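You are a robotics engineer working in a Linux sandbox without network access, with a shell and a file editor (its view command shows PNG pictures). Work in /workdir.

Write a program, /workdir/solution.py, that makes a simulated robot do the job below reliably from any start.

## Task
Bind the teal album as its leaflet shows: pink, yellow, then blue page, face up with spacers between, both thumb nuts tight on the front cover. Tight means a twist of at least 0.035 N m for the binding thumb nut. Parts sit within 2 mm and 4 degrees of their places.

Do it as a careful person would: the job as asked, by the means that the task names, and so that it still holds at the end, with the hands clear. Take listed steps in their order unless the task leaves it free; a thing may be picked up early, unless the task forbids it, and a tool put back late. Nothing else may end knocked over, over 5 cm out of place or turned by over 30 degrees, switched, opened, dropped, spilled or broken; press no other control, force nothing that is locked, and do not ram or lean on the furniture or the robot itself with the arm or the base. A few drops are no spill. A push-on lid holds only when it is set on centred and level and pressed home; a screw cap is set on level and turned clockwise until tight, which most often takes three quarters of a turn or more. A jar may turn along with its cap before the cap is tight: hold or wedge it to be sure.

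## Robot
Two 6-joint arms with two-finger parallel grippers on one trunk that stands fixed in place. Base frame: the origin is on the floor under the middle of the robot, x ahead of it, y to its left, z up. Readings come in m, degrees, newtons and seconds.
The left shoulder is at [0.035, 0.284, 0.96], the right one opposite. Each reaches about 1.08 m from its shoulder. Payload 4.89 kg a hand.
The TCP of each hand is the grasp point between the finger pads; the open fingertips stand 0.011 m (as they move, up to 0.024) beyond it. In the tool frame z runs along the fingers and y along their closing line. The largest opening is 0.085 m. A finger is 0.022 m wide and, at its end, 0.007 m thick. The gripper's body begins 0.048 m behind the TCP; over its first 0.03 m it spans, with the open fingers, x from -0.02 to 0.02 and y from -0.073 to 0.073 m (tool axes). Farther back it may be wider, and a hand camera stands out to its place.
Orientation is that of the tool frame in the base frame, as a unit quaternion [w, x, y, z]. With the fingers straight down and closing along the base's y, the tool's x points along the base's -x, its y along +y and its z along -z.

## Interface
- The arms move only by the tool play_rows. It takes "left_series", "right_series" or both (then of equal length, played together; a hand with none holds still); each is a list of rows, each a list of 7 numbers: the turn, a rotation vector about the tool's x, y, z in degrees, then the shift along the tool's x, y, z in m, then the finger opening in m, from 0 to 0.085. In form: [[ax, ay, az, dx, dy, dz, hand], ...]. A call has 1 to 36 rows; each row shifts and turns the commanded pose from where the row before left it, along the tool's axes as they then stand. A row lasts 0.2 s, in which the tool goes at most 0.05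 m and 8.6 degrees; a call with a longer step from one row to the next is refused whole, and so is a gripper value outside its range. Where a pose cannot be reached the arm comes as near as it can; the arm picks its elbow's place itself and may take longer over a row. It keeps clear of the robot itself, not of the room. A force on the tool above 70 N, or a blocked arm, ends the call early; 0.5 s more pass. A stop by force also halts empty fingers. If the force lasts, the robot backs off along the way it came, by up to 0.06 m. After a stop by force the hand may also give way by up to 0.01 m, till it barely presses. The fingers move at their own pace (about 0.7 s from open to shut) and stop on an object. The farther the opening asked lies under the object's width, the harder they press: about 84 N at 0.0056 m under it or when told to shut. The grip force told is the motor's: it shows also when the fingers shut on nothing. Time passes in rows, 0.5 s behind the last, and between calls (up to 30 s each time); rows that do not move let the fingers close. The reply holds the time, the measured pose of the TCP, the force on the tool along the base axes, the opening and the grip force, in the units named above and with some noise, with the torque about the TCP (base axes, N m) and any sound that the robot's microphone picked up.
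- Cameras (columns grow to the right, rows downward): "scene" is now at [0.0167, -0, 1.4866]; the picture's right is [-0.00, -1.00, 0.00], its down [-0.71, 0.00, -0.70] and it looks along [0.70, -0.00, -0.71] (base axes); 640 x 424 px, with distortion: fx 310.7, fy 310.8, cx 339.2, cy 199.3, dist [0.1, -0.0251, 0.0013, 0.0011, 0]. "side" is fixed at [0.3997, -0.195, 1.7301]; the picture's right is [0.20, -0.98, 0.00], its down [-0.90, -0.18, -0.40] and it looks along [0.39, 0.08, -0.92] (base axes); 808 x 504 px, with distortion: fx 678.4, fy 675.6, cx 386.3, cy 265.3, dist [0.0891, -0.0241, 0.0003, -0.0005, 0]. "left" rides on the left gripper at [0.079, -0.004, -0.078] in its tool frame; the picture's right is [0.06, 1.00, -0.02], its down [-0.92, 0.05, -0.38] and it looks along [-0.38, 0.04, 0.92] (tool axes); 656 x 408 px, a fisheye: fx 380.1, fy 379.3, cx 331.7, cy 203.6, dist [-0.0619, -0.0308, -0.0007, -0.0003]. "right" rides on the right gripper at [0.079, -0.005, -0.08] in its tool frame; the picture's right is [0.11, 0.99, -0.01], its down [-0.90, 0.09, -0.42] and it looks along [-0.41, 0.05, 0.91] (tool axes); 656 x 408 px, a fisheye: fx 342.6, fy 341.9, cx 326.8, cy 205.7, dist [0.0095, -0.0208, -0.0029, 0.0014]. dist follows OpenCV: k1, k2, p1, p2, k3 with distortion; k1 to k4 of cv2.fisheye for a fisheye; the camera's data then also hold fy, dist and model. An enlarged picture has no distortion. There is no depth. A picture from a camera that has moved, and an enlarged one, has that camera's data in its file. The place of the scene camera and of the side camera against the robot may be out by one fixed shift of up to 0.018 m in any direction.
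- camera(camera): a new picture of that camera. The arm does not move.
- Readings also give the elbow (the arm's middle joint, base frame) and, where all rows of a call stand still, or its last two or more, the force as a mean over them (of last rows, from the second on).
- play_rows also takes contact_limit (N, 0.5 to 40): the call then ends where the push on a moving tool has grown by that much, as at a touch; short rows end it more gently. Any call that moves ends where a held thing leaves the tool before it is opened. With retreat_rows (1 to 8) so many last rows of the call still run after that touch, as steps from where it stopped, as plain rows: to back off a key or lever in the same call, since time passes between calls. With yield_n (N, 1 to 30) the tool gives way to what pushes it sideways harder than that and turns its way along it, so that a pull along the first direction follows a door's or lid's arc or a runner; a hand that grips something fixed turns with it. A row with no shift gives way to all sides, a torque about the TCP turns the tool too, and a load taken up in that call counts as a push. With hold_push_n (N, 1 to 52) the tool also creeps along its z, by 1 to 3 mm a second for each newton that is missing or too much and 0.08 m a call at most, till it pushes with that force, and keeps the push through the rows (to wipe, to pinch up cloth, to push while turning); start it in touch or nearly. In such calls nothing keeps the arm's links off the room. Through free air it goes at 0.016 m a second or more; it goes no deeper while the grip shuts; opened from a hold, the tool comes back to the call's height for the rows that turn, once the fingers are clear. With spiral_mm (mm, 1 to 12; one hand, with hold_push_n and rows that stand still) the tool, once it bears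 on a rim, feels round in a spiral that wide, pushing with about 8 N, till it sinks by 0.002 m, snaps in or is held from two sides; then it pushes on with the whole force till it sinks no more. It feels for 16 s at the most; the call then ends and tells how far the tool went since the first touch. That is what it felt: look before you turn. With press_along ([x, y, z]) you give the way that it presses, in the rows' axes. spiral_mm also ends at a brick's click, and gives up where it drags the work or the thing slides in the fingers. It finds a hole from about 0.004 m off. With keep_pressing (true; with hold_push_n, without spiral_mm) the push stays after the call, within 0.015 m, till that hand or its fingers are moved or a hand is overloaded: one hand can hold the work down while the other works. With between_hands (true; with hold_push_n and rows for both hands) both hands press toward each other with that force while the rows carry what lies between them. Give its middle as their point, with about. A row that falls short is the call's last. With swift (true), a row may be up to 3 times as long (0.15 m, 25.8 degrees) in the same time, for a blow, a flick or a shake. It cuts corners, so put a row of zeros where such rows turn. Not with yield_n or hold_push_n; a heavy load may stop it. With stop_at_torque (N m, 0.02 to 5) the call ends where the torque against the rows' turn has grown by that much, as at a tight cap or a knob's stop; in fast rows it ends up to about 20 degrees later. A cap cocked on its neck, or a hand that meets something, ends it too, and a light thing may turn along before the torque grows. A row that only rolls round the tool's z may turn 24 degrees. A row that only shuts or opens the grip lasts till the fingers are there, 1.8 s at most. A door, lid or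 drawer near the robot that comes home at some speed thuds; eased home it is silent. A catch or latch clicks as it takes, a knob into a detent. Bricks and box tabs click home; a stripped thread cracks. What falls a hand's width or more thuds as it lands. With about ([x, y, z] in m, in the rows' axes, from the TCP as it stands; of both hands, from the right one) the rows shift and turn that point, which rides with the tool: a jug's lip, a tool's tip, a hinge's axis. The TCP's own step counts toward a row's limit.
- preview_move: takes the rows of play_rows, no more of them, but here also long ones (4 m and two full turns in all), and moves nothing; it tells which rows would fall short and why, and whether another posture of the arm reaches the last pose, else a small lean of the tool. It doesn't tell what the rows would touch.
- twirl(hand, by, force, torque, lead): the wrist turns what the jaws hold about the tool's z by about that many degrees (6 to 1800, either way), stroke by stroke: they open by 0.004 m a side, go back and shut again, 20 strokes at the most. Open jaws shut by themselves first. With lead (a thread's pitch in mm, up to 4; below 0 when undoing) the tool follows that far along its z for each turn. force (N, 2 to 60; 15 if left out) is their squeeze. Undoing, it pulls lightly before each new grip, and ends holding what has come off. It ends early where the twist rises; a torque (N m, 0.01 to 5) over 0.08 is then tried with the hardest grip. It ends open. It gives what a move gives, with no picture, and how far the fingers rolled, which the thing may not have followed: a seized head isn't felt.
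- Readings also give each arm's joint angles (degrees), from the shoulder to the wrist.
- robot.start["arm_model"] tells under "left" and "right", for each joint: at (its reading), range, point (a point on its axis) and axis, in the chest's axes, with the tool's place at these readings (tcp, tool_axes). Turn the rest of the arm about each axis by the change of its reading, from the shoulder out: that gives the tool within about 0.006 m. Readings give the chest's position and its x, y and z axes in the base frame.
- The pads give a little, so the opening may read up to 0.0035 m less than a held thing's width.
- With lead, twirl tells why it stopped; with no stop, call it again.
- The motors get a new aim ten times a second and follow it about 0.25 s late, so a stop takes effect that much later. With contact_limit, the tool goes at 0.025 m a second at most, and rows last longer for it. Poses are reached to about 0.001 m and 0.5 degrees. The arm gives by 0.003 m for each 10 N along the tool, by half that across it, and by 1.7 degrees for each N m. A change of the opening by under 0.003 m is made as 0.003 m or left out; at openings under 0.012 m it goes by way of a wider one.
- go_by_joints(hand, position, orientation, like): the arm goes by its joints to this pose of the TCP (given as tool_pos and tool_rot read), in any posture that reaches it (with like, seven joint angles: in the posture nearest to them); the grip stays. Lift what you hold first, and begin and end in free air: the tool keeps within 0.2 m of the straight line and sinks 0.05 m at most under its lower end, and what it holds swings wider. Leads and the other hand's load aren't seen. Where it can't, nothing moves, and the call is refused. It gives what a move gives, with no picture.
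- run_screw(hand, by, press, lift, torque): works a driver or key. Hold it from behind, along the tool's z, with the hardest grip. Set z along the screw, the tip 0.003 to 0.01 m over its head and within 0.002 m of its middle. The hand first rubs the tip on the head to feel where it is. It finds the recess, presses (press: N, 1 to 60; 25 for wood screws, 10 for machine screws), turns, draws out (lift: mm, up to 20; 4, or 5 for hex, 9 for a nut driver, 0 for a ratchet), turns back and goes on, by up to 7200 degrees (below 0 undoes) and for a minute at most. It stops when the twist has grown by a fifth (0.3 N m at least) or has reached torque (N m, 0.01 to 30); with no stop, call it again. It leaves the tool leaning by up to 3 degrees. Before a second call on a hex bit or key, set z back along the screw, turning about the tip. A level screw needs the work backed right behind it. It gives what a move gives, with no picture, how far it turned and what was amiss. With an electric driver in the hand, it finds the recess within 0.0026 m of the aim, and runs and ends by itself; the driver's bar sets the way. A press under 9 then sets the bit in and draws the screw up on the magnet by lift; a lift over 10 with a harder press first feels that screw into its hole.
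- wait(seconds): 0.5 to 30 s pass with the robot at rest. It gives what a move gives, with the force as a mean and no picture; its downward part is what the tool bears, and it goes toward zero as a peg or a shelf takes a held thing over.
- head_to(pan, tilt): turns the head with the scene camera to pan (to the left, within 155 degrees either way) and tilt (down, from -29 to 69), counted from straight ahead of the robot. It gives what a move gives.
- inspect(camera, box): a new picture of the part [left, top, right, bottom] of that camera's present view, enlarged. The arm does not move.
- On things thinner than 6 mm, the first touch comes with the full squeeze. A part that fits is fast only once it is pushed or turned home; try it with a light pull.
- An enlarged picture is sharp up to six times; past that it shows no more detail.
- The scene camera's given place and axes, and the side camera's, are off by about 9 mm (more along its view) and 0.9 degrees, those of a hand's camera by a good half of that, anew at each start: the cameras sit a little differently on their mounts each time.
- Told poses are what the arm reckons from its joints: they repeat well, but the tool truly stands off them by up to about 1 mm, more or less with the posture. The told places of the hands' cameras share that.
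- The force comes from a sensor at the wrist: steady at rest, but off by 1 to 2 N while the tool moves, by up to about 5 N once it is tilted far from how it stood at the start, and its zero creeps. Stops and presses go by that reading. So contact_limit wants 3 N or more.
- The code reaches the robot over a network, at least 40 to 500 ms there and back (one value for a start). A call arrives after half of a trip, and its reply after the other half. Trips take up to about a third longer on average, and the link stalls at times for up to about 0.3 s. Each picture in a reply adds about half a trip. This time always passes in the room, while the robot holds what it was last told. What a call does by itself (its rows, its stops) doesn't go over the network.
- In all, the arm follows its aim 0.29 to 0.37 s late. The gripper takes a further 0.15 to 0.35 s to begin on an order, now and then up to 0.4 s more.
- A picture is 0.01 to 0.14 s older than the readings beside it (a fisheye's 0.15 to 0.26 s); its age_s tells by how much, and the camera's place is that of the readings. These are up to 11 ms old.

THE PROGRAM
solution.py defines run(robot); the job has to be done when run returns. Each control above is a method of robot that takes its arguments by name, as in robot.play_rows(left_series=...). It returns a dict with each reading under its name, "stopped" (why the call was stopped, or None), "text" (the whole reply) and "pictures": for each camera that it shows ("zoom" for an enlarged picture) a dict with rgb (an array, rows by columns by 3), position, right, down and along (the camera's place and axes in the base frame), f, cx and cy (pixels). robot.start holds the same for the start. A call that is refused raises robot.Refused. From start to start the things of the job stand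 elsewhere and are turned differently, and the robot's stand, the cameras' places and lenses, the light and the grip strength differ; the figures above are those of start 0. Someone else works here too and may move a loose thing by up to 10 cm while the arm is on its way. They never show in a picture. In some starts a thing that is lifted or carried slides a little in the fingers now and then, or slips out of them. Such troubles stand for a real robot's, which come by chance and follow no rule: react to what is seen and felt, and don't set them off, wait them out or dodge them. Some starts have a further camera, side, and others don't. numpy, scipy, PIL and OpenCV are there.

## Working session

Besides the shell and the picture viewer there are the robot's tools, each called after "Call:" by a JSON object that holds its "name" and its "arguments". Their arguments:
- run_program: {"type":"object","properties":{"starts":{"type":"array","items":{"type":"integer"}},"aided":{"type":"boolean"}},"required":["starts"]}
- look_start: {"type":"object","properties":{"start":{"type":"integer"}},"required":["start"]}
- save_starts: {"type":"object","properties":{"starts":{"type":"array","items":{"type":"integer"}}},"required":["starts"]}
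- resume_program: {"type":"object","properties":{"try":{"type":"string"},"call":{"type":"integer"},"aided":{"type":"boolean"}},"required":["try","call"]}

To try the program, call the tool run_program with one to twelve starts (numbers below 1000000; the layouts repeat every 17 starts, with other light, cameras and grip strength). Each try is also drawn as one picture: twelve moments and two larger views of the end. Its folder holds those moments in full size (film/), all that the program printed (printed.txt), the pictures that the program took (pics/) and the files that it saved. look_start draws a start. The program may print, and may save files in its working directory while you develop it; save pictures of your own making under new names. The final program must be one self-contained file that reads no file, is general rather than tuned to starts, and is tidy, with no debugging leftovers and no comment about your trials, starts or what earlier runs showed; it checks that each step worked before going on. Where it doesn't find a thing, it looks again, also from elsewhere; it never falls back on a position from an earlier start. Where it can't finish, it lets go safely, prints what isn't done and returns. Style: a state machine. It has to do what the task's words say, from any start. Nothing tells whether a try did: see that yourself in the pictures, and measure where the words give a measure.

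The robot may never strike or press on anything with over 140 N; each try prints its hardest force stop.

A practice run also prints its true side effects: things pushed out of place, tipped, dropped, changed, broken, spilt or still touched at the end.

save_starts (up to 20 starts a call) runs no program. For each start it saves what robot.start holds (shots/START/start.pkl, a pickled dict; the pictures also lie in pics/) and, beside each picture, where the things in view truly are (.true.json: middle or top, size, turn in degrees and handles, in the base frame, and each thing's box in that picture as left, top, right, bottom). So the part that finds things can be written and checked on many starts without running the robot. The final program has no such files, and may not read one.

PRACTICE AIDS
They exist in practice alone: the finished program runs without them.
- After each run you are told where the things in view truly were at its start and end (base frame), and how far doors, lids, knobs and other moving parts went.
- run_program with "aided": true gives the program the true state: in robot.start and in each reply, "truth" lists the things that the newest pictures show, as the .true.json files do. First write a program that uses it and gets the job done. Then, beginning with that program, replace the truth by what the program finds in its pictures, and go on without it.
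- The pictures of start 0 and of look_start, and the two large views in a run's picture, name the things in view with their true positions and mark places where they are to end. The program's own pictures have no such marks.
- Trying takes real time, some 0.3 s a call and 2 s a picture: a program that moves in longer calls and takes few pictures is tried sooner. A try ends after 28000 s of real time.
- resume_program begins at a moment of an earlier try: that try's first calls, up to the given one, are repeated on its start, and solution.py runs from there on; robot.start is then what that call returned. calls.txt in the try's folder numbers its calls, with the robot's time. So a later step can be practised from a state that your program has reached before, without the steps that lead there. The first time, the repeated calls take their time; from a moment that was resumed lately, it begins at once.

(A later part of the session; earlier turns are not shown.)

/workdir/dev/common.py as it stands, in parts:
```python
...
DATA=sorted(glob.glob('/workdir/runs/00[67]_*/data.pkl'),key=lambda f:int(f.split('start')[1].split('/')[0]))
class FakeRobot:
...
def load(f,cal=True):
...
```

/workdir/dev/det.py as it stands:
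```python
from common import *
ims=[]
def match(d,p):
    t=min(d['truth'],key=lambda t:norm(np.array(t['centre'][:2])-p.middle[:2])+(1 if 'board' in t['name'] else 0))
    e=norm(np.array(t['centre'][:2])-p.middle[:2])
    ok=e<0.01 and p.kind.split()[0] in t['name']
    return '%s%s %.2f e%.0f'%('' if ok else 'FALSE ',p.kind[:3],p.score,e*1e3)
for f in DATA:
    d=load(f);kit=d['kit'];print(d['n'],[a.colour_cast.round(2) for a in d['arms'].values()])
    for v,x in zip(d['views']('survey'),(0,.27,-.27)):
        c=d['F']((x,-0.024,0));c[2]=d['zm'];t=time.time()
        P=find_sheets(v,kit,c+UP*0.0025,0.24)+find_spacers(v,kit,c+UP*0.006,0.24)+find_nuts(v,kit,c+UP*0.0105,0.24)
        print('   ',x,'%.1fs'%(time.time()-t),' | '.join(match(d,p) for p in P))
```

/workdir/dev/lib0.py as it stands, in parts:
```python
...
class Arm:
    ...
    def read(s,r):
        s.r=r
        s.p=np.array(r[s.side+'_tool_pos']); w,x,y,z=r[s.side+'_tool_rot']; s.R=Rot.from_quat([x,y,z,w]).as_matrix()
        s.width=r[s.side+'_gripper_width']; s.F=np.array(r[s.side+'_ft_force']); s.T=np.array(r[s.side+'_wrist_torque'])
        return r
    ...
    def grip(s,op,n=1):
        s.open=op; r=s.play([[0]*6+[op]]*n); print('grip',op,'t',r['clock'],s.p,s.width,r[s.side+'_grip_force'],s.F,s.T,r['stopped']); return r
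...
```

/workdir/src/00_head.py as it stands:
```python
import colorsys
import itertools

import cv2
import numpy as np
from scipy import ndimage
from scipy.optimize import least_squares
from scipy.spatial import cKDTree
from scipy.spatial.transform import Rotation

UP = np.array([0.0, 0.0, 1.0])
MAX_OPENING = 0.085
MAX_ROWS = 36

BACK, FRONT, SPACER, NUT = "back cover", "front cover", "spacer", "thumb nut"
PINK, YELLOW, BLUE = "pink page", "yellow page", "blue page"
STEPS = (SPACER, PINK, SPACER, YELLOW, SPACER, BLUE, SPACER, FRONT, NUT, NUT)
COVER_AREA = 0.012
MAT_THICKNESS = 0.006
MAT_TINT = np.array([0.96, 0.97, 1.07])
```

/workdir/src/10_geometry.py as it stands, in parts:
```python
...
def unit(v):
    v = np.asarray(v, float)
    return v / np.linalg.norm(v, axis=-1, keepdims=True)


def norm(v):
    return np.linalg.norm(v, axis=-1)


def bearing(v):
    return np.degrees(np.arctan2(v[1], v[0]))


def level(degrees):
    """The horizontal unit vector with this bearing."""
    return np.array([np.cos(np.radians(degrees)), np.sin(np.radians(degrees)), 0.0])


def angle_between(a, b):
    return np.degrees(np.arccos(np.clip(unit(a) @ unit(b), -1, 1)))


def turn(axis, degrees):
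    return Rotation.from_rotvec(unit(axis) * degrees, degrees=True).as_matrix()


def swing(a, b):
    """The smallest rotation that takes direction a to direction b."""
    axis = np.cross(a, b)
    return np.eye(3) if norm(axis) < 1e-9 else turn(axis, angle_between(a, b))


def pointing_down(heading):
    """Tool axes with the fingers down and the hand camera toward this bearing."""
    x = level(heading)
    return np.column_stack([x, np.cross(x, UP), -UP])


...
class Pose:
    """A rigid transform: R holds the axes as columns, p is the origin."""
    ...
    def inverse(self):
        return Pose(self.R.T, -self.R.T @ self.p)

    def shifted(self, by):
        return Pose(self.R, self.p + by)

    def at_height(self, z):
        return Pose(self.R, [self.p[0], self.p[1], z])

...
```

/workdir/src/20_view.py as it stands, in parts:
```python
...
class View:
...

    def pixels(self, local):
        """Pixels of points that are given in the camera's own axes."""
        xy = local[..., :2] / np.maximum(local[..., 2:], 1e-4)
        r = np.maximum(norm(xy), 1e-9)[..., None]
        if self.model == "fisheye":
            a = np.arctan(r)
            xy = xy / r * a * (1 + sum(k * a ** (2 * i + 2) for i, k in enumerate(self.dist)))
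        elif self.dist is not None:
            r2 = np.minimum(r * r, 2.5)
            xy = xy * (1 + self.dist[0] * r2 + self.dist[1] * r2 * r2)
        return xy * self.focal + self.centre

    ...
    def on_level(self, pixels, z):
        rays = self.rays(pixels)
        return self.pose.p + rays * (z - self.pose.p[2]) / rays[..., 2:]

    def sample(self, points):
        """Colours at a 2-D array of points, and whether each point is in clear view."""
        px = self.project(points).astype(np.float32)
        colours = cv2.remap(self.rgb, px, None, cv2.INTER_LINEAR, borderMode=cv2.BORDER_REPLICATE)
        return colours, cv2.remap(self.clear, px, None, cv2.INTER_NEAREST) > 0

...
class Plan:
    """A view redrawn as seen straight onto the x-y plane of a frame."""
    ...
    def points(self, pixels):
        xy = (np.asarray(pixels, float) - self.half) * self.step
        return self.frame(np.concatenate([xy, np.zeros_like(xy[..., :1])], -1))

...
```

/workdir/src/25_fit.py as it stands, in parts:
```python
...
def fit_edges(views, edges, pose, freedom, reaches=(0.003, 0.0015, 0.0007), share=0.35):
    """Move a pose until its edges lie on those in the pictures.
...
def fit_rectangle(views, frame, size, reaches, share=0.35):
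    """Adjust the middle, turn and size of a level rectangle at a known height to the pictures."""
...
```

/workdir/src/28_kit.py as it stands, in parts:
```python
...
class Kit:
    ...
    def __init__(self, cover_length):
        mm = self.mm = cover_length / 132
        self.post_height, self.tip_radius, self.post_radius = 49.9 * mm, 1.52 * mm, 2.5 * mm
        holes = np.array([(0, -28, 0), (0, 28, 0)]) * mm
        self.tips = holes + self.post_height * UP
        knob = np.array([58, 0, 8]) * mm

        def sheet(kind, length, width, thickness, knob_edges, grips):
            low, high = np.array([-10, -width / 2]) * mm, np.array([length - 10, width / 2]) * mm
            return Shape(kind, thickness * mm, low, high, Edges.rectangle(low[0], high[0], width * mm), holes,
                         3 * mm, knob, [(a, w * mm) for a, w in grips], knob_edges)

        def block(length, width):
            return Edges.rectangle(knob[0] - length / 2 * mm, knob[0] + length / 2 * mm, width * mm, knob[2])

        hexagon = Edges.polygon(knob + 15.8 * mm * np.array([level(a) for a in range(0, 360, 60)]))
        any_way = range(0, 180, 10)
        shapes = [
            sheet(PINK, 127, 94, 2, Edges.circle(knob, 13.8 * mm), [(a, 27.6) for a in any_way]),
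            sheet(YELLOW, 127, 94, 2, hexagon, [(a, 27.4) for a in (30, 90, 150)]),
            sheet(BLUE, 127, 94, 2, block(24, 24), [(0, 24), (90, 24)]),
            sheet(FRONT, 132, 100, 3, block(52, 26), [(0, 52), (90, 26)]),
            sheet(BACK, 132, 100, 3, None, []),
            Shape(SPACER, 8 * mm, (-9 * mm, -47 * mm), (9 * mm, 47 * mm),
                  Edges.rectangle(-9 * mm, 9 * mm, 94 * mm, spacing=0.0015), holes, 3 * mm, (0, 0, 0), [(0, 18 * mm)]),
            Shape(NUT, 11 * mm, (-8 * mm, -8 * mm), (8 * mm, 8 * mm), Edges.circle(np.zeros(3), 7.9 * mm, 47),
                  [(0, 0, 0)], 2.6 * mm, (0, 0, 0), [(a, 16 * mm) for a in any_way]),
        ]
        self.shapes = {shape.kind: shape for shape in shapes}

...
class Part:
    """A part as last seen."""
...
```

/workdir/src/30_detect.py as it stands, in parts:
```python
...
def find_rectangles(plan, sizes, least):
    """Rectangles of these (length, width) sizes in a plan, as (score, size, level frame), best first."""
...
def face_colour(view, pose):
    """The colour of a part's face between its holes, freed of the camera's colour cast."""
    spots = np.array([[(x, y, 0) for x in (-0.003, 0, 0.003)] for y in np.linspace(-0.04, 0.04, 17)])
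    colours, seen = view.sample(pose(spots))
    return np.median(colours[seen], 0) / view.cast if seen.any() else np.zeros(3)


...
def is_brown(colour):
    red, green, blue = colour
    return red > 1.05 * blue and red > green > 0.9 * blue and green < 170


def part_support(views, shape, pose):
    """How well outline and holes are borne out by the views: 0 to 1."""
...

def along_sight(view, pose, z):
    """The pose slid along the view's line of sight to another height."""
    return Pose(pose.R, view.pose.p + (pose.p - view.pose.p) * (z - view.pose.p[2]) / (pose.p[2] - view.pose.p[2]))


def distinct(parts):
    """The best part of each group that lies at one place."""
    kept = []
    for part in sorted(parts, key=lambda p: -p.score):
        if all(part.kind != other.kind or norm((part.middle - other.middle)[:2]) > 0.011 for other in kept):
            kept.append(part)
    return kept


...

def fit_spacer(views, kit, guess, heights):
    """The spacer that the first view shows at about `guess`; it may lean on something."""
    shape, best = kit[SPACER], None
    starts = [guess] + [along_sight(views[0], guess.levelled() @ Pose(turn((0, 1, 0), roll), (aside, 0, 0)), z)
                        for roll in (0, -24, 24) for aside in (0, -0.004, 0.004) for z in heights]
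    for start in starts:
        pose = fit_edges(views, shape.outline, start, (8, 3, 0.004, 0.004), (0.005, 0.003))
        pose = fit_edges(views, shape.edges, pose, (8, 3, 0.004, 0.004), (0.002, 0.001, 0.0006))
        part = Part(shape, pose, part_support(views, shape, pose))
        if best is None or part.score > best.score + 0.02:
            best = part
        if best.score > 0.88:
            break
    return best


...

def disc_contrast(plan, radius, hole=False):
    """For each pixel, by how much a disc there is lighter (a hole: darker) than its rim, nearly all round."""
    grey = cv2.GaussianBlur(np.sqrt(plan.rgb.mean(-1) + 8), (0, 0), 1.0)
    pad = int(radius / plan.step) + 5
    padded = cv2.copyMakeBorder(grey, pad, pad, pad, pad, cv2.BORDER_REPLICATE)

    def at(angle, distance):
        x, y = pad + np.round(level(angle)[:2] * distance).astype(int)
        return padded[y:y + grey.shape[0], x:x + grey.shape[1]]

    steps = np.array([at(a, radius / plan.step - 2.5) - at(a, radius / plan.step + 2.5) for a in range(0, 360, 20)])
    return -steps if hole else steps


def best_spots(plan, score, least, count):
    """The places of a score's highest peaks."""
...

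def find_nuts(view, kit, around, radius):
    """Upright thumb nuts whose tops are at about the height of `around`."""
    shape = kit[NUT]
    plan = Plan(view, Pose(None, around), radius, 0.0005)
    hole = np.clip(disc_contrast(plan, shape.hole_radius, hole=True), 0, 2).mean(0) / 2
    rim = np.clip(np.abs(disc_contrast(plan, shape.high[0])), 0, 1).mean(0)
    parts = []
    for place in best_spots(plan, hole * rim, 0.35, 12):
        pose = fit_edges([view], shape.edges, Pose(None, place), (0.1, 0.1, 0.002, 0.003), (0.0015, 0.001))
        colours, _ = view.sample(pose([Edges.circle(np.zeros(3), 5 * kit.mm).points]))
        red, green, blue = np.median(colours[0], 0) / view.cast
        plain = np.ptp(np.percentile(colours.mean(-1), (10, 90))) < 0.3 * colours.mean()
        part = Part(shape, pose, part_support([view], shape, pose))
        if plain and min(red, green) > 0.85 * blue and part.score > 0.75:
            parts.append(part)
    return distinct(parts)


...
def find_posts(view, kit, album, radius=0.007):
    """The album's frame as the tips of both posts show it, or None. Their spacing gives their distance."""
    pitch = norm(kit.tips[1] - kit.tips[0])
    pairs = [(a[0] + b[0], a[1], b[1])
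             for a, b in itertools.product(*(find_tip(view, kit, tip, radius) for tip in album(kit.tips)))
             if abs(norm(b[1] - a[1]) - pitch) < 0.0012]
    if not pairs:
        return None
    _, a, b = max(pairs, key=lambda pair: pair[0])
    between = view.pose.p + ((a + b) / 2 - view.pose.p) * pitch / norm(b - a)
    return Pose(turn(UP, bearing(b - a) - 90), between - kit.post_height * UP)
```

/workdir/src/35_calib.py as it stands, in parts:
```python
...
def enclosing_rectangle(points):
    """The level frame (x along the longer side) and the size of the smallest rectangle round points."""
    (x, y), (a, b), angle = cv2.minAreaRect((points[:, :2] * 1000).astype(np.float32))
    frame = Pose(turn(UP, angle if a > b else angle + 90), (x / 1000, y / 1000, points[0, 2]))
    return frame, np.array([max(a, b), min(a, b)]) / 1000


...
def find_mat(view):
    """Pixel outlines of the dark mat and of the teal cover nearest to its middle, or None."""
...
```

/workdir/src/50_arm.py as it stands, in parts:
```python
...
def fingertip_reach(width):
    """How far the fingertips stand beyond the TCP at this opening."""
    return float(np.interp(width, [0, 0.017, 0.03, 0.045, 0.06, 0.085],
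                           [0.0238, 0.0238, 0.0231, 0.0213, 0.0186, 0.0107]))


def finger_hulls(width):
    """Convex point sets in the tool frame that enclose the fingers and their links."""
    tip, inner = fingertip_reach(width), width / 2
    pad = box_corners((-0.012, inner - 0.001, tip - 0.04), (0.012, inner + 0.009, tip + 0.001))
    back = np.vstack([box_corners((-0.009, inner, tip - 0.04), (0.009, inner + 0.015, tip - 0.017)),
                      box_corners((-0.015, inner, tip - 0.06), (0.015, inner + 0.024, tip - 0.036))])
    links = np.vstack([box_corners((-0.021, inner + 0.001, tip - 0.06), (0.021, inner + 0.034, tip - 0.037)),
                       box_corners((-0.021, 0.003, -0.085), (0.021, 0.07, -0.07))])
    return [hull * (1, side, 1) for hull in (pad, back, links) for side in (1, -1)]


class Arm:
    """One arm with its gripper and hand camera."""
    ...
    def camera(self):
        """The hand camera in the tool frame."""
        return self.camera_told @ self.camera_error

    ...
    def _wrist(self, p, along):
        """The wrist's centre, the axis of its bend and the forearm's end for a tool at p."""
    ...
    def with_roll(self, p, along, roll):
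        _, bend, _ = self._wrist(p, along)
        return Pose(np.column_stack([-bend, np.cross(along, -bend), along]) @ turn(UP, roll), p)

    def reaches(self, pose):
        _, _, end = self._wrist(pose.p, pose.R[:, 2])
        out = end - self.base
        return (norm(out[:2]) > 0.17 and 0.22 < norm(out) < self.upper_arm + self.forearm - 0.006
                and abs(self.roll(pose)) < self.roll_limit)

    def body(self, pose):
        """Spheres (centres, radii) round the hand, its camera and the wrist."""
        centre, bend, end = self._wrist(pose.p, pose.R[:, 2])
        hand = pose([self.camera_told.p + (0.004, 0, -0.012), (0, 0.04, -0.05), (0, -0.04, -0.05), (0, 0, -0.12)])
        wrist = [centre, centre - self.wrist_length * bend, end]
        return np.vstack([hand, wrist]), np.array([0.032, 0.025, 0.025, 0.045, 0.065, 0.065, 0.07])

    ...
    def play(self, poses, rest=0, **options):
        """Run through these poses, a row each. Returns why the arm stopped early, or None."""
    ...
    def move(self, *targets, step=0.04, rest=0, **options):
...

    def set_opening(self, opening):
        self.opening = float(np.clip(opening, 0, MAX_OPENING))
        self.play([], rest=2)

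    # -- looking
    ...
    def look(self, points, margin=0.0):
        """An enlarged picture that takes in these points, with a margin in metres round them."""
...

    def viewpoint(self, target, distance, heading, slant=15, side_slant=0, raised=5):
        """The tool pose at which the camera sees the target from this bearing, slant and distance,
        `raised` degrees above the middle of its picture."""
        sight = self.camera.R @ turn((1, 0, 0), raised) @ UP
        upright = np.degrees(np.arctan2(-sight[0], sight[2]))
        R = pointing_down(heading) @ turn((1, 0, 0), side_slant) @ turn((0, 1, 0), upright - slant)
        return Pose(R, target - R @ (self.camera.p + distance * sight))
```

View /workdir/dev/m.png

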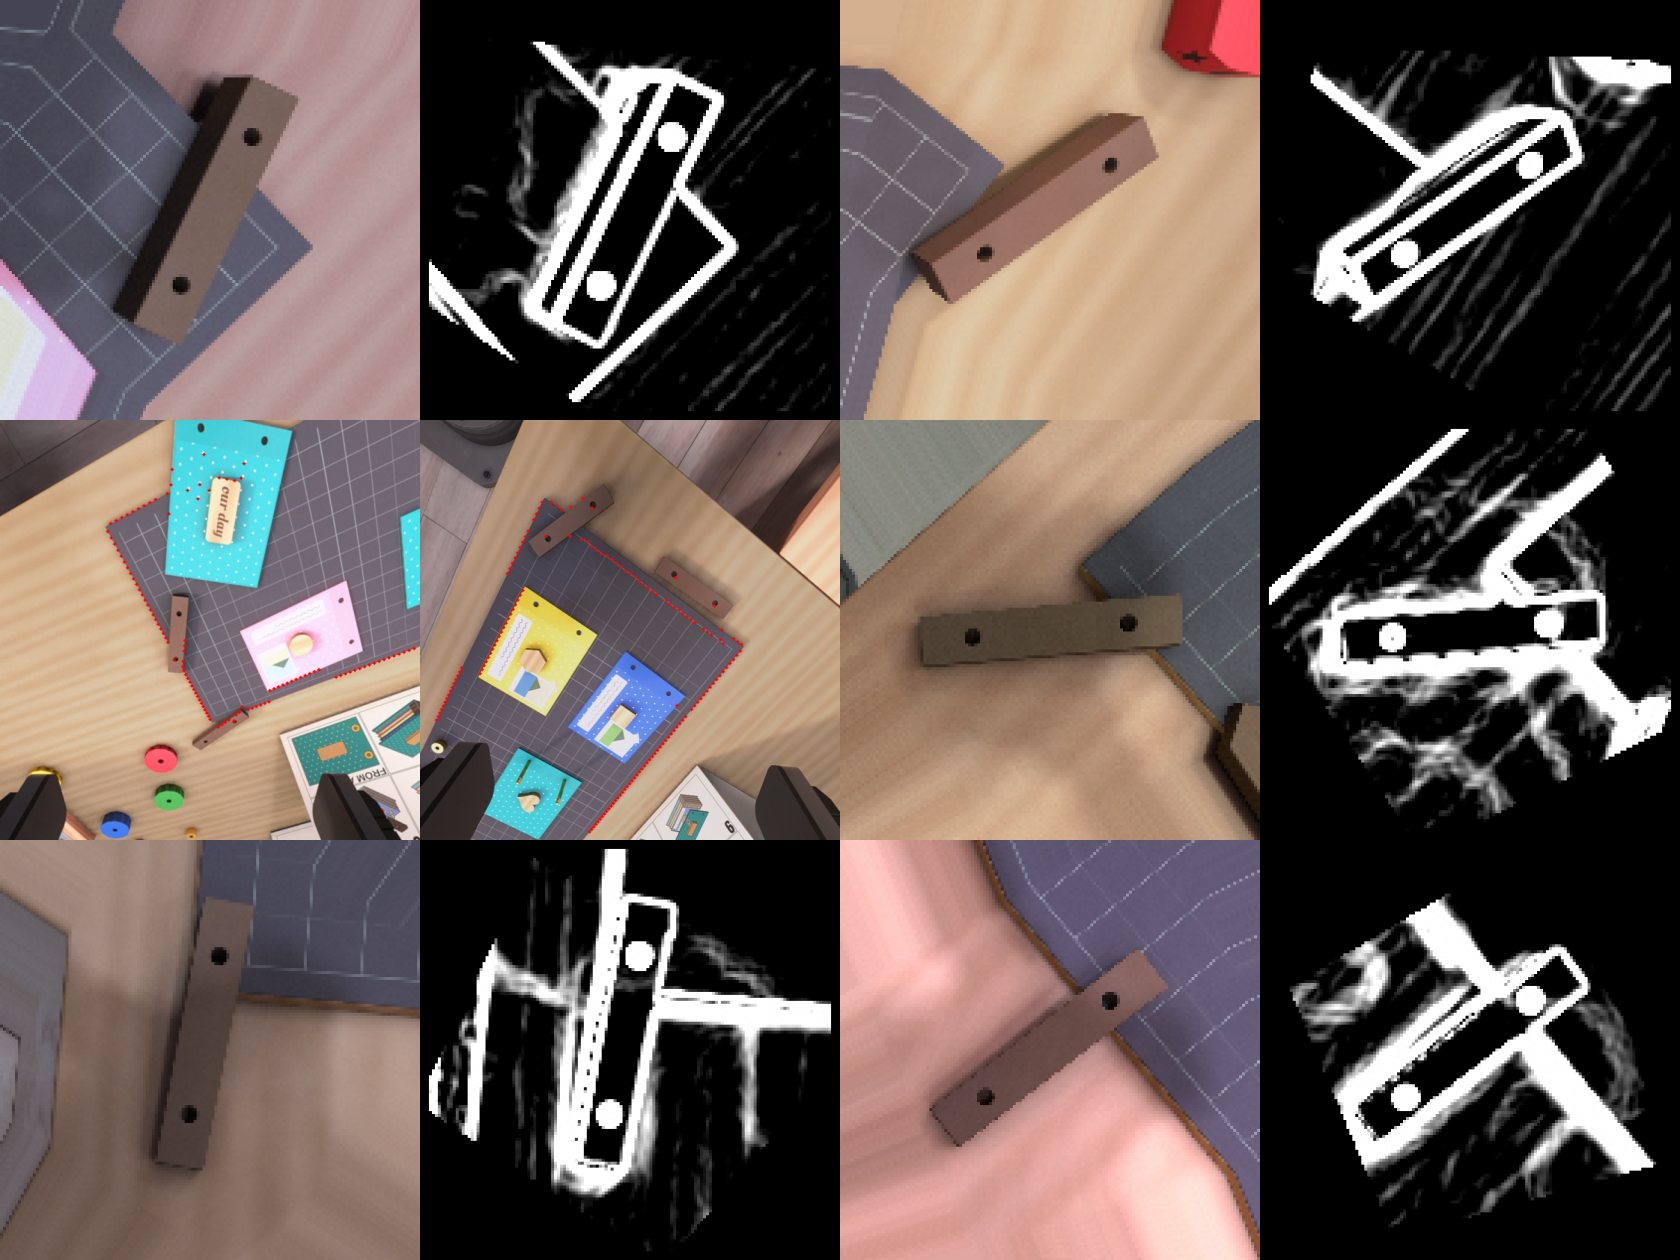

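```bash
cd /workdir && python3 - <<'E'
p='src/30_detect.py';s=open(p).read()
a=s.index('def fit_spacer');b=s.index('def disc_contrast');c=s.index('def find_nuts')
s=s[:a]+s[b:c]+'''def bar_guesses(view, kit, around, radius):
    """Level poses of whatever has about a spacer's outline."""
    plan = Plan(view, Pose(None, around), radius, 0.001)
    sizes = [np.array([94, width]) * kit.mm for width in (14, 18, 22)]
    return [frame @ Pose(turn(UP, 90)) for _, _, frame in find_rectangles(plan, sizes, 0.62)[:25]]


def hole_pair_guesses(view, kit, around, radius):
    """Poses of spacers that would explain two dark spots."""
    plan = Plan(view, Pose(None, around), radius, 0.0007)
    darkness = np.clip(disc_contrast(plan, 0.85 * kit[SPACER].hole_radius, hole=True), -1, 1.5).mean(0)
    guesses = []
    for a, b in itertools.combinations(best_spots(plan, darkness, 0.8, 60), 2):
        excess = norm(b - a) - kit.pitch
        if abs(excess) < 0.25 * kit.pitch:
            sights = np.array([(hole - view.pose.p) / (hole - view.pose.p)[2] for hole in (a, b)])
            effect = sights @ unit(b - a) * (-1, 1)
            rises = -excess * effect / (effect @ effect + 0.002)
            if np.abs(rises).max() < 0.015:
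                a, b = np.array([a, b]) + rises[:, None] * sights
                across = unit(np.cross(b - a, UP))
                guesses.append(Pose(np.column_stack([across, unit(b - a), np.cross(across, unit(b - a))]), (a + b) / 2))
    return guesses


def fit_spacer(view, kit, guess):
    """The spacer at about `guess`; it may lean on something."""
    shape, best = kit[SPACER], None
    for aside, roll in itertools.product((0, -0.004, 0.004), (0, -22, 22)):
        start = guess @ Pose(turn((0, 1, 0), roll), (aside, 0, 0))
        pose = fit_edges([view], shape.edges, start, (8, 3, 0.004, 0.004), (0.003, 0.002, 0.001, 0.0006))
        part = Part(shape, pose, part_support([view], shape, pose))
        if best is None or part.score > best.score + 0.02:
            best = part
        if best.score > 0.9:
            break
    return best


def find_spacers(view, kit, around, radius):
    """Brown bars with two holes. Those with a low score want a closer look."""
    parts = []
    for guess in hole_pair_guesses(view, kit, around, radius) + bar_guesses(view, kit, around, radius):
        colours, _ = view.sample(guess([[(0, y, 0) for y in np.linspace(-0.018, 0.018, 12)]]))
        plain = np.ptp(colours.mean(-1)) < 0.5 * colours.mean()
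        known = any(part.score > 0.9 and norm(part.middle - guess.p) < 0.012 for part in parts)
        if plain and not known and is_brown(face_colour(view, guess)):
            parts.append(fit_spacer(view, kit, guess))
    return distinct(part for part in parts if part.score > 0.5)


'''+s[c:]
a=s.index('def along_sight');b=s.index('def distinct');s=s[:a]+s[b:]
s=s.replace("    pitch = norm(kit.tips[1] - kit.tips[0])\n","").replace("- pitch) < 0.0012","- kit.pitch) < 0.0012").replace("* pitch / norm","* kit.pitch / norm")
open(p,'w').write(s)
p='src/28_kit.py';s=open(p).read()
s=s.replace("self.post_height, self.tip_radius, self.post_radius = 49.9 * mm, 1.52 * mm, 2.5 * mm","self.pitch, self.post_height, self.tip_radius = 56 * mm, 50 * mm, 1.52 * mm")
open(p,'w').write(s)
p='src/20_view.py';s=open(p).read()
s=s.replace('''    def pixels(self, local):''','''    def without_thin_lines(self):
        view = copy.copy(self)
        view.rgb = cv2.morphologyEx(self.rgb, cv2.MORPH_OPEN, np.ones((5, 5), np.uint8))
        return view

    def pixels(self, local):''')
open(p,'w').write(s)
p='src/00_head.py';s=open(p).read()
s=s.replace("import itertools","import copy\nimport itertools")
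open(p,'w').write(s)
E
cd dev && cat > t.py <<'E'
from common import *
for f in DATA:
    d=load(f);kit=d['kit']
    v=d['views']('scene')[0]
    r=find_mat(v);b=d['th']('parts board')[0]
    if r is None: print(d['n'],'none')
    else:
        c,_=enclosing_rectangle(v.on_level(r[1],d['zm']));m,ms=enclosing_rectangle(v.on_level(r[0],d['zm']));m=m.shifted((d['F'].p-c.p)*(1,1,0))
        m,ms=fit_rectangle([w.without_thin_lines() for w in d['views']('survey')],m,ms,(0.018,0.008,0.003),0.6)
        print(d['n'],'->',(m.p-b['centre']).round(4),(ms-b['size'][:2]).round(4),round((m.yaw-b['yaw']+90)%180-90,1))
    for v in d['views']('close spacer'):
        t=v.shot['thing'];c=np.array(t['centre']);c[2]=d['zm']+0.006
        P=find_spacers(v,kit,c,0.07)
        print('  ',t['tilt'],['%.2f t%.0f e%.1f'%(p.score,p.pose.tilt,1e3*norm(p.pose((0,0,-.004))-t['centre'])) for p in P],end='')
    print()
E
python3 t.py; python3 det.py | sed 's/\(pin\|yel\|blu\|fro\|thu\) [01].[09][0-9] e[0-9] *|* *//g' | grep -v array
```

```text
3 -> [-0.0006 -0.0006  0.0037] [-0.001  -0.0009] -0.5
   0 ['1.00 t2 e0.7']   0 ['0.88 t0 e0.5']   4 ['0.99 t6 e1.2']   6 ['1.00 t4 e0.9']
5 -> [-0.0003 -0.0003  0.0028] [-0.0008 -0.0008] 0.2
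   0 ['0.99 t0 e0.8']   9 ['1.00 t9 e1.0']   0 ['1.00 t1 e1.5']   0 ['0.99 t1 e1.4']
7 -> [-0.0008 -0.0008  0.0034] [-0.0008 -0.0017] 0.1
   0 ['0.96 t1 e1.0']   22 ['1.00 t22 e1.4']   17 ['1.00 t12 e0.6']   0 ['1.00 t1 e1.2']
9 -> [-0.0002  0.      0.0029] [-0.0003 -0.0007] -0.4
   0 ['1.00 t1 e0.9']   0 ['0.98 t2 e1.9']   5 ['1.00 t4 e0.7']   5 ['1.00 t4 e0.3']
11 -> [-0.0003 -0.0001  0.0031] [-0.0005 -0.0007] -0.6
   7 ['1.00 t7 e1.0']   0 ['0.99 t1 e1.1']   0 ['0.98 t1 e0.8']   5 ['1.00 t6 e0.9']
12 none
   0 ['1.00 t1 e0.5']   0 ['1.00 t1 e0.3']   5 ['1.00 t6 e5.5']   0 ['1.00 t1 e4.9']
13 -> [0.0008 0.0005 0.004 ] [ 0.0002 -0.0004] 0.3
   7 ['1.00 t7 e0.6']   5 ['0.99 t4 e0.6']   6 ['1.00 t4 e0.3']   6 ['1.00 t4 e0.7']
15 -> [0.0002 0.0004 0.0033] [-0.0009 -0.0011] -0.1
   0 ['1.00 t3 e0.4']   28 ['1.00 t28 e0.9']   0 ['1.00 t2 e0.7']   0 ['1.00 t1 e0.7']
19 -> [-0.0013 -0.0006  0.0036] [-0.0007 -0.0034] 0.3
   0 ['1.00 t6 e54.3', '1.00 t2 e3.4']   5 ['1.00 t5 e3.4']   5 ['1.00 t7 e1.0']   0 ['0.97 t3 e0.8']
    0 5.4s 
    0.27 3.0s spa 0.98 e1 | spa 0.72 e0
    -0.27 5.1s spa 0.99 e1 | spa 0.99 e1 | 
    0 2.8s 
    0.27 4.4s spa 0.97 e1 | spa 0.89 e1 | FALSE spa 0.53 e126 | FALSE spa 0.53 e129 | FALSE spa 0.51 e117
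    -0.27 2.6s spa 1.00 e2 | spa 0.99 e1
    0 4.2s 
    0.27 3.8s spa 0.98 e2 | spa 0.87 e3 | FALSE spa 0.51 e106
    -0.27 3.4s spa 1.00 e1 | spa 0.94 e2 | FALSE spa 0.50 e114 | 
    0 5.9s 
    0.27 3.2s spa 0.99 e0 | spa 0.90 e1 | FALSE spa 0.51 e118
    -0.27 3.2s spa 0.99 e1 | spa 0.99 e0 | 
    0 2.0s 
    0.27 2.3s spa 1.00 e2 | spa 0.92 e1
    -0.27 2.2s spa 0.99 e1 | spa 0.93 e0 | 
    0 5.9s FALSE spa 0.52 e115 | FALSE spa 0.51 e132 | 
    0.27 3.4s spa 0.98 e2 | spa 0.97 e1
    -0.27 10.7s spa 0.99 e6 | spa 0.99 e5
    0 1.6s 
    0.27 1.8s spa 0.97 e2 | spa 0.93 e0
    -0.27 2.2s spa 0.99 e0 | spa 0.99 e1 | 
    0 1.9s 
    0.27 1.8s spa 1.00 e2 | spa 0.99 e1
    -0.27 3.1s spa 1.00 e0 | spa 0.93 e2 | 
    0 2.6s 
    0.27 2.0s spa 0.99 e1 | spa 0.91 e0
    -0.27 1.8s spa 1.00 e2 | spa 1.00 e1 | 
```

```bash
cd /workdir && python3 - <<'E'
p='src/50_arm.py';s=open(p).read()
a=s.index('    def viewpoint')
s=s[:a]+'''    def viewpoint(self, target, distance, heading, slant=15, side_slant=0, raised=5, aside=0):
        """The tool pose at which the camera sees the target from this bearing, slant and distance,
        `raised` degrees above the middle of its picture and `aside` degrees to the right."""
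        sight = self.camera.R @ turn((1, 0, 0), raised) @ turn((0, 1, 0), aside) @ UP
        R = pointing_down(heading) @ turn((1, 0, 0), side_slant) @ turn((0, 1, 0), -slant) @ swing(sight, UP)
        return Pose(R, target - R @ (self.camera.p + distance * sight))
'''
s=s.replace('''    def body(self, pose):''','''    def drawn_in(self, pose):
        """The pose, moved toward the shoulder if it lies beyond the arm's length."""
        _, _, end = self._wrist(pose.p, pose.R[:, 2])
        excess = norm(end - self.base) - (self.upper_arm + self.forearm - 0.006)
        return pose.shifted(-level(bearing(end - self.base)) * max(0, 1.15 * excess))

    def body(self, pose):''')
s=s.replace('''def finger_hulls(''','''def fingertips(opening, reach):
    """Points all over the ends of both fingers, in the tool frame."""
    return np.array([(x, side * (opening / 2 + y), reach) for x in np.linspace(-0.011, 0.011, 7)
                     for y in (0, 0.0035, 0.007) for side in (1, -1)])


def finger_hulls(''')
s=s.replace('''    def set_opening(self, opening):
        self.opening = float(np.clip(opening, 0, MAX_OPENING))
        self.play([], rest=2)
''','''    def feel(self, direction, stretches, limit=4):
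        """Go straight by (length, length of a row) stretches until a touch."""
        steps = np.concatenate([np.full(int(length / row) + 1, length / (int(length / row) + 1))
                                for length, row in stretches if length > 0])
        return self.play([self.aim.shifted(direction * s) for s in np.cumsum(steps)], contact_limit=limit)

    def settle(self, target, tolerance=0.0003):
        """Move to a pose and correct for what the joints fall short of it."""
        stopped = self.move(target, step=0.015, rest=2)
        for _ in range(3):
            miss = (target.p - self.pose.p) * (1, 1, 0)
            if stopped or norm(miss) < tolerance:
                break
            stopped = self.move(self.aim.shifted(0.8 * miss), rest=1)
        return stopped

    def set_opening(self, opening):
        self.opening = float(np.clip(opening, 0, MAX_OPENING))
        self.play([], rest=4)
''')
open(p,'w').write(s)
p='src/00_head.py';s=open(p).read()
s=s.replace("import itertools\n","import itertools\nfrom collections import namedtuple\nfrom enum import Enum, auto\n")
open(p,'w').write(s)
E
cat > src/60_bench.py <<'E'


# ---------------------------------------------------------------- the work place

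class Bench:
    """What is known of the work place. The mat's frame lies on its top, with y away from the robot;
    the album's frame is that of the back cover."""

    def __init__(self, kit, mat, mat_size, album):
        self.kit, self.mat, self.mat_size, self.album = kit, mat, mat_size, album
        self.parts = []
        self.fitted = []

    def stack(self, extra=()):
        """The parts on the posts, from the back cover up, and on them any `extra` kinds."""
        parts = [Part(self.kit[BACK], self.album)]
        for kind in [*self.fitted, *extra]:
            if kind != NUT:
                parts.append(Part(self.kit[kind], parts[-1].pose.shifted(UP * self.kit[kind].thickness)))
        return parts

    def seat(self, kind):
        """Where the next part of this kind belongs."""
        if kind != NUT:
            return self.stack([kind])[-1].pose
        return self.nut_seat(self.fitted.count(NUT))

    def nut_seat(self, index):
        return self.stack()[-1].pose @ Pose(None, self.kit[FRONT].holes[1 - index] + UP * self.kit[NUT].thickness)

    @property
    def tip_height(self):
        return self.album.p[2] + self.kit.post_height

    def _blocks(self, ignored):
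        """Everything that stands up from the table, as (frame of its top, low corner, high corner)."""
        yield self.mat, -self.mat_size / 2, self.mat_size / 2
        for tip in self.album(self.kit.tips):
            yield Pose(None, tip), np.full(2, -0.003), np.full(2, 0.003)
        for part in self.parts + self.stack()[-2:]:
            if part is not ignored:
                yield part.pose, part.shape.low, part.shape.high
                if part.shape.handle.any():
                    knob = np.array([26 if part.kind == FRONT else 16, 15]) * self.kit.mm
                    yield part.pose @ Pose(None, part.shape.handle), -knob, knob

    def heights(self, points, ignored=None, margin=0.001):
        """The height of the highest thing within `margin` of each point, seen from above."""
        heights = np.full(len(points), self.mat.p[2] - MAT_THICKNESS)
        for frame, low, high in self._blocks(ignored):
            local = frame.inverse()(points)[:, :2]
            nearest = np.clip(local, low, high)
            top = frame.p[2] + nearest @ frame.R[2, :2]
            heights = np.where(norm(local - nearest) <= margin, np.maximum(heights, top), heights)
        return heights

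    @property
    def leaflet_normal(self):
        return self.mat.R @ turn((1, 0, 0), 90 - LEAFLET_LEAN) @ UP

    def leaflet_room(self, centres, radii):
        """The gap between spheres and the space behind the mat in which the leaflet leans."""
        foot = self.mat((0, self.mat_size[1] / 2 + 0.005, -MAT_THICKNESS))
        beside = np.abs((centres - foot) @ self.mat.R[:, 0]) - 0.45 * self.mat_size[0]
        return (np.maximum((centres - foot) @ self.leaflet_normal, beside) - radii).min()

    def table_room(self, centres, radii):
        return (centres[:, 2] - radii - self.heights(centres, margin=0.7 * radii)).min()

    def admits(self, arm, pose):
        """Whether the arm reaches this pose with room for its hand."""
        return arm.reaches(pose) and min(self.leaflet_room(*arm.body(pose)), self.table_room(*arm.body(pose))) > 0.003

    def free_places(self, shape):
        """Poses on the mat at which this part would lie with room round it, nearest to the robot first."""
        rim = shape.outline.points[::3]
        footprint = np.vstack([rim, (rim + shape.middle) / 2]) - shape.middle
        spots = [self.mat((x, y, shape.thickness))
                 for x in np.arange(-0.28, 0.29, 0.02) for y in np.arange(-0.1, 0.07, 0.02)]
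        for spot in sorted(spots, key=lambda p: norm(p - self.album.p) + 0.5 * norm(p[:2])):
            for yaw in (0, 180, 90, -90):
                centred = Pose(self.mat.R @ turn(UP, yaw), spot)
                levels = [self.heights(centred(footprint), margin=margin) for margin in (0, 0.012)]
                if np.abs(np.array(levels) - self.mat.p[2]).max() < 0.0005:
                    yield centred @ Pose(None, -shape.middle)


# ---------------------------------------------------------------- planning grasps

Grasp = namedtuple("Grasp", "arm hold width opening twist name")
Grasp.__doc__ = "hold is the part's pose in the tool frame before the jaws close; they then turn it by twist."


def hover_pose(bench, shape, seat, hold):
    """The tool pose that holds a part just over the tips of the posts."""
    return seat.at_height(bench.tip_height + shape.thickness + HOVER) @ hold.inverse()


def sighting_pose(bench, shape, hover, side=-1):
    """A tool pose near `hover` from which the camera sees the posts beside the held part."""
    forward, across = level(hover.yaw), bench.album.R[:, 0]
    shifts = {SPACER: 0.047 * side * across - 0.022 * forward, NUT: -0.025 * forward}
    return hover.shifted(shifts.get(shape.kind, 0.025 * across) + 0.006 * UP)


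def plan_seat(bench, arm, shape, hold):
    """The part's seat, turned so that this arm can fit it as it is held; None if it needs a new grip."""
    sights = hold.inverse()(arm.camera.p) - shape.holes
    if max(angle_between(sight, UP) for sight in sights) > 58:
        return None
    if shape.kind == NUT:
        fit, yaws = angle_between(hold.R[:, 2], -UP) < 4 and abs(hold.p[0]) < 0.0015, range(0, 360, 30)
    elif shape.kind == SPACER:
        fit, yaws = abs(hold.inverse()(UP * fingertip_reach(0))[1]) < 0.018 and abs(hold.R[1, 0]) > 0.99, (0, 180)
    else:
        fit, yaws = hold.R[0, 0] < -0.7, (0,)
    options = []
    for yaw in yaws if fit else ():
        seat = bench.seat(shape.kind) @ Pose(turn(UP, yaw))
        hover = hover_pose(bench, shape, seat, hold)
        poses = (seat @ hold.inverse(), hover, sighting_pose(bench, shape, hover))
        if all(bench.admits(arm, pose) for pose in poses) and abs(arm.roll(hover)) < arm.roll_limit - 6:
            options.append((abs(arm.roll(hover)), seat))
    return min(options, key=lambda option: option[0])[1] if options else None


def grasp_choices(shape):
    """Ways to hold a part, as (cost, bearing of the camera, width, pitch, shift, twist, gap at each jaw)."""
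    spacer = shape.kind == SPACER
    pitches = [sign * p for p in (5, 10, 15, 20, 27, 35, 45, 55) for sign in (1, -1)] + [0]
    shifts = (0, 0.012, -0.012, 0.024, -0.024, 0.036, -0.036) if spacer else (0,)
    twists = (0, 12, -12, 25, -25, 40, -40, 55, -55) if spacer else (0,)
    for (closing, width), side, pitch, shift, twist, gap in itertools.product(
            shape.grips, (90, 270), pitches, shifts, twists, (0.004, 0.002)):
        heading = closing + side
        cost = abs(pitch) / 10 + abs(shift) / 0.012 + abs(twist) / 5 + 3 * (twist != 0) + (gap < 0.003)
        if shape.knob:
            cost += angle_between(level(heading), level(180)) / 20
        if abs(shift) < 0.03 or abs(twist) < 20:
            yield cost, heading, width, pitch, shift, twist, gap


def gripping_pose(shape, heading, width, pitch, shift):
    """The tool in the part's frame, with the fingertips just above the foot of the handle."""
    dip = np.sin(np.radians(pitch))
    anchor = np.array([-np.clip(0.02 * dip, -0.006, 0.006), 0, fingertip_reach(width)])
    height = 0.001 + (0.011 - abs(anchor[0])) * abs(dip) - shape.handle_height
    if shape.kind == NUT:
        height += 0.0015
    R = pointing_down(heading) @ turn((0, 1, 0), pitch)
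    return Pose(R, shape.handle + (0, shift, height) - R @ anchor)


def plan_grasp(bench, arms, part, failed=()):
    """The cheapest grasp of a part, as (cost, Grasp). The names of grasps that `failed` cost extra."""
    shape, normal = part.shape, part.pose.R[:, 2]
    best = (np.inf, None)
    for base_cost, heading, width, pitch, shift, twist, gap in sorted(grasp_choices(shape)):
        if base_cost > best[0]:
            break
        slope = np.radians(abs(twist))
        opening = width / np.cos(slope) + 0.026 * np.tan(slope) + 2 * gap
        pose = part.pose @ gripping_pose(shape, heading + twist, width, pitch, shift)
        for arm in arms:
            if not (arm.reaches(pose) and arm.reaches(pose.shifted(normal * APPROACH))):
                continue
            tips = pose(np.vstack([fingertips(w, fingertip_reach(w)) for w in (opening, (opening + width) / 2, width)]))
            shallow = max(0, (bench.heights(tips, part) - tips[:, 2]).max() - 0.0003) / normal[2]
            raised = pose.shifted(normal * shallow)
            if shallow > shape.handle_height - 0.0018 or bench.table_room(*arm.body(raised)) < 0.003:
                continue
            grasp = Grasp(arm, raised.inverse() @ part.pose, width, opening, twist, (arm.side, heading, shift, twist))
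            cost = (base_cost + (shallow / 0.0015) ** 2 + abs(arm.roll(raised)) / 150 + 3 * list(failed).count(grasp.name)
                    + 2 * norm(pose.p - arm.base) + 400 * max(0, 0.005 - bench.leaflet_room(*arm.body(raised))))
            if cost < best[0] and (twist or plan_seat(bench, arm, shape, grasp.hold) is None):
                cost += 5
            if cost < best[0]:
                best = (cost, grasp)
    return best
E
python3 - <<'E'
p='/workdir/src/00_head.py';s=open(p).read()
s+='''LEAFLET_LEAN = 24
APPROACH = 0.028
HOVER = 0.004
'''
open(p,'w').write(s)
E
cd dev && cat > plan.py <<'E'
from common import *
import json
def truth(n):
    T={}
    for f in glob.glob(f'/workdir/shots/{n}/pics/*.true.json'):
        d=json.load(open(f))
        for t in (d if isinstance(d,list) else d['things']): T[(t['name'],tuple(t['centre']))]=t
    return list(T.values())
def world(n):
    T=truth(n);th=lambda s:[t for t in T if s in t['name']]
    st=pickle.load(open(f'/workdir/shots/{n}/start.pkl','rb'));arms=[Arm(FakeRobot(st),s) for s in('left','right')]
    b=th('parts board')[0];zm=b['foot_top_z'][1];mat=Pose(turn(UP,b['yaw']),[*b['centre'][:2],zm])
    kit=Kit((th('cover')[0])['size'][0])
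    B=Bench(kit,mat,np.array(b['size'][:2]),mat@Pose(None,np.array([.002,.024,.003])-kit[BACK].middle))
    for k,s in ((SPACER,'spacer'),(PINK,'pink album'),(YELLOW,'yellow album'),(BLUE,'blue album'),(FRONT,'front'),(NUT,'binding')):
        for t in th(s): B.parts.append(Part(kit[k],Pose(turn(UP,t['yaw']),[*t['centre'][:2],(t['foot_top_z'][0] if not t['tilt'] else zm)+kit[k].thickness])@Pose(None,-kit[k].middle)))
    return B,[a for a in arms if a.reaches(a.with_roll(B.album.p,-UP,0))]
if __name__=='__main__':
  for n in range(17):
    B,arms=world(n);o=[];t=time.time()
    for p in B.parts:
        c,g=plan_grasp(B,arms,p)
        o.append(p.kind[:3]+(' NONE' if g is None else ' %s %.1f'%(g.arm.side[0],c)+(' p%.0f s%.0f t%d%s'%(np.degrees(np.arcsin(g.hold.R[0,2])),g.name[2]*1e3,g.twist,'' if plan_seat(B,g.arm,p.shape,g.hold) else ' RE') if c>2.6 else '')))
    print(n,len(arms),'%.1fs'%(time.time()-t),' | '.join(o))
E
python3 plan.py
```

```text
0 2 2.4s spa l 1.8 | spa l 5.2 p20 s-12 t0 | spa r 2.2 | spa r 4.7 p20 s0 t0 | pin r 2.8 p-5 s0 t0 | yel l 1.6 | blu l 1.7 | fro r 2.6 | thu r 1.5 | thu r 1.5
1 2 1.6s spa l 1.5 | spa l 1.0 | spa r 2.1 | spa r 9.0 p-20 s0 t0 RE | pin l 2.5 | yel l 1.3 | blu l 1.5 | fro r 2.5 | thu l 1.4 | thu r 1.5
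2 2 1.5s spa l 1.1 | spa l 1.0 | spa r 1.9 | spa r 2.0 | pin l 1.9 | yel l 1.2 | blu l 1.4 | fro r 2.4 | thu l 1.3 | thu l 1.4
3 2 2.6s spa l 1.2 | spa l 1.7 | spa r 2.2 | spa r 24.6 p55 s0 t40 RE | pin r 4.2 p-15 s0 t0 | yel l 1.5 | blu l 1.6 | fro r 2.7 p0 s0 t0 | thu r 1.6 | thu r 1.6
4 2 1.5s spa l 1.0 | spa l 1.7 | spa r 2.2 | spa r 3.1 p-10 s0 t0 | pin l 2.0 | yel l 1.3 | blu l 1.4 | fro l 2.1 | thu l 1.4 | thu r 1.5
5 2 3.8s spa l 1.5 | spa l 10.3 p0 s0 t0 | spa r 1.9 | spa r 21.6 p-35 s0 t40 RE | pin r 2.8 p-5 s0 t0 | yel l 1.5 | blu l 1.7 | fro r 1.6 | thu r 1.5 | thu r 1.5
6 2 2.0s spa l 1.4 | spa l 2.6 | spa r 2.1 | spa r 3.1 p-10 s0 t0 | pin l 1.9 | yel l 1.2 | blu l 1.4 | fro l 1.9 | thu l 1.4 | thu r 1.4
7 2 4.1s spa l 1.4 | spa l 2.3 | spa r 10.8 p0 s0 t0 | spa r 5.8 p27 s0 t0 | pin l 2.5 | yel l 1.3 | blu l 1.5 | fro r 2.1 | thu l 1.4 | thu r 1.5
8 2 1.5s spa r 1.2 | spa l 1.4 | spa r 1.3 | spa r 1.6 | pin r 1.4 | yel r 1.5 | blu r 1.7 | fro r 1.6 | thu l 1.7 | thu l 1.8
9 2 2.0s spa l 1.3 | spa l 0.9 | spa r 2.2 | spa r 4.1 p-10 s12 t0 | pin r 2.2 | yel l 1.3 | blu l 1.5 | fro r 2.6 p0 s0 t0 | thu l 1.4 | thu r 1.5
10 2 2.4s spa l 1.4 | spa l 1.5 | spa r 2.2 | spa r 4.9 p20 s0 t0 | pin r 4.2 p-10 s0 t0 | yel l 1.5 | blu l 1.7 | fro r 2.5 | thu r 1.5 | thu r 1.5
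11 2 2.3s spa l 1.6 | spa l 2.0 | spa r 2.2 | spa r 16.1 p55 s36 t0 RE | pin r 2.2 | yel l 1.4 | blu l 1.5 | fro r 2.5 | thu l 1.4 | thu r 1.5
12 1 1.0s spa r 1.6 | spa r 1.3 | spa r 1.9 | spa r 2.4 | pin r 1.7 | yel r 1.6 | blu r 1.8 | fro r 2.1 | thu r 0.9 | thu r 1.0
13 2 2.4s spa l 1.1 | spa l 3.2 p5 s12 t0 | spa r 2.0 | spa r 1.9 | pin r 2.0 | yel l 1.4 | blu l 1.5 | fro r 2.3 | thu r 1.2 | thu r 1.3
14 2 1.8s spa l 1.3 | spa r 1.4 | spa r 1.7 | spa r 2.2 | pin r 2.0 | yel l 1.5 | blu l 1.6 | fro r 1.8 | thu r 1.3 | thu r 1.3
15 2 1.5s spa l 1.1 | spa l 1.3 | spa r 1.7 | spa r 2.6 | pin r 2.0 | yel l 1.3 | blu l 1.4 | fro r 2.2 | thu r 1.1 | thu r 1.2
16 2 1.8s spa l 1.4 | spa l 1.4 | spa r 2.2 | spa r 2.2 | pin r 2.2 | yel l 1.4 | blu l 1.5 | fro l 10.7 p27 s0 t0 RE | thu r 1.4 | thu r 1.4
```

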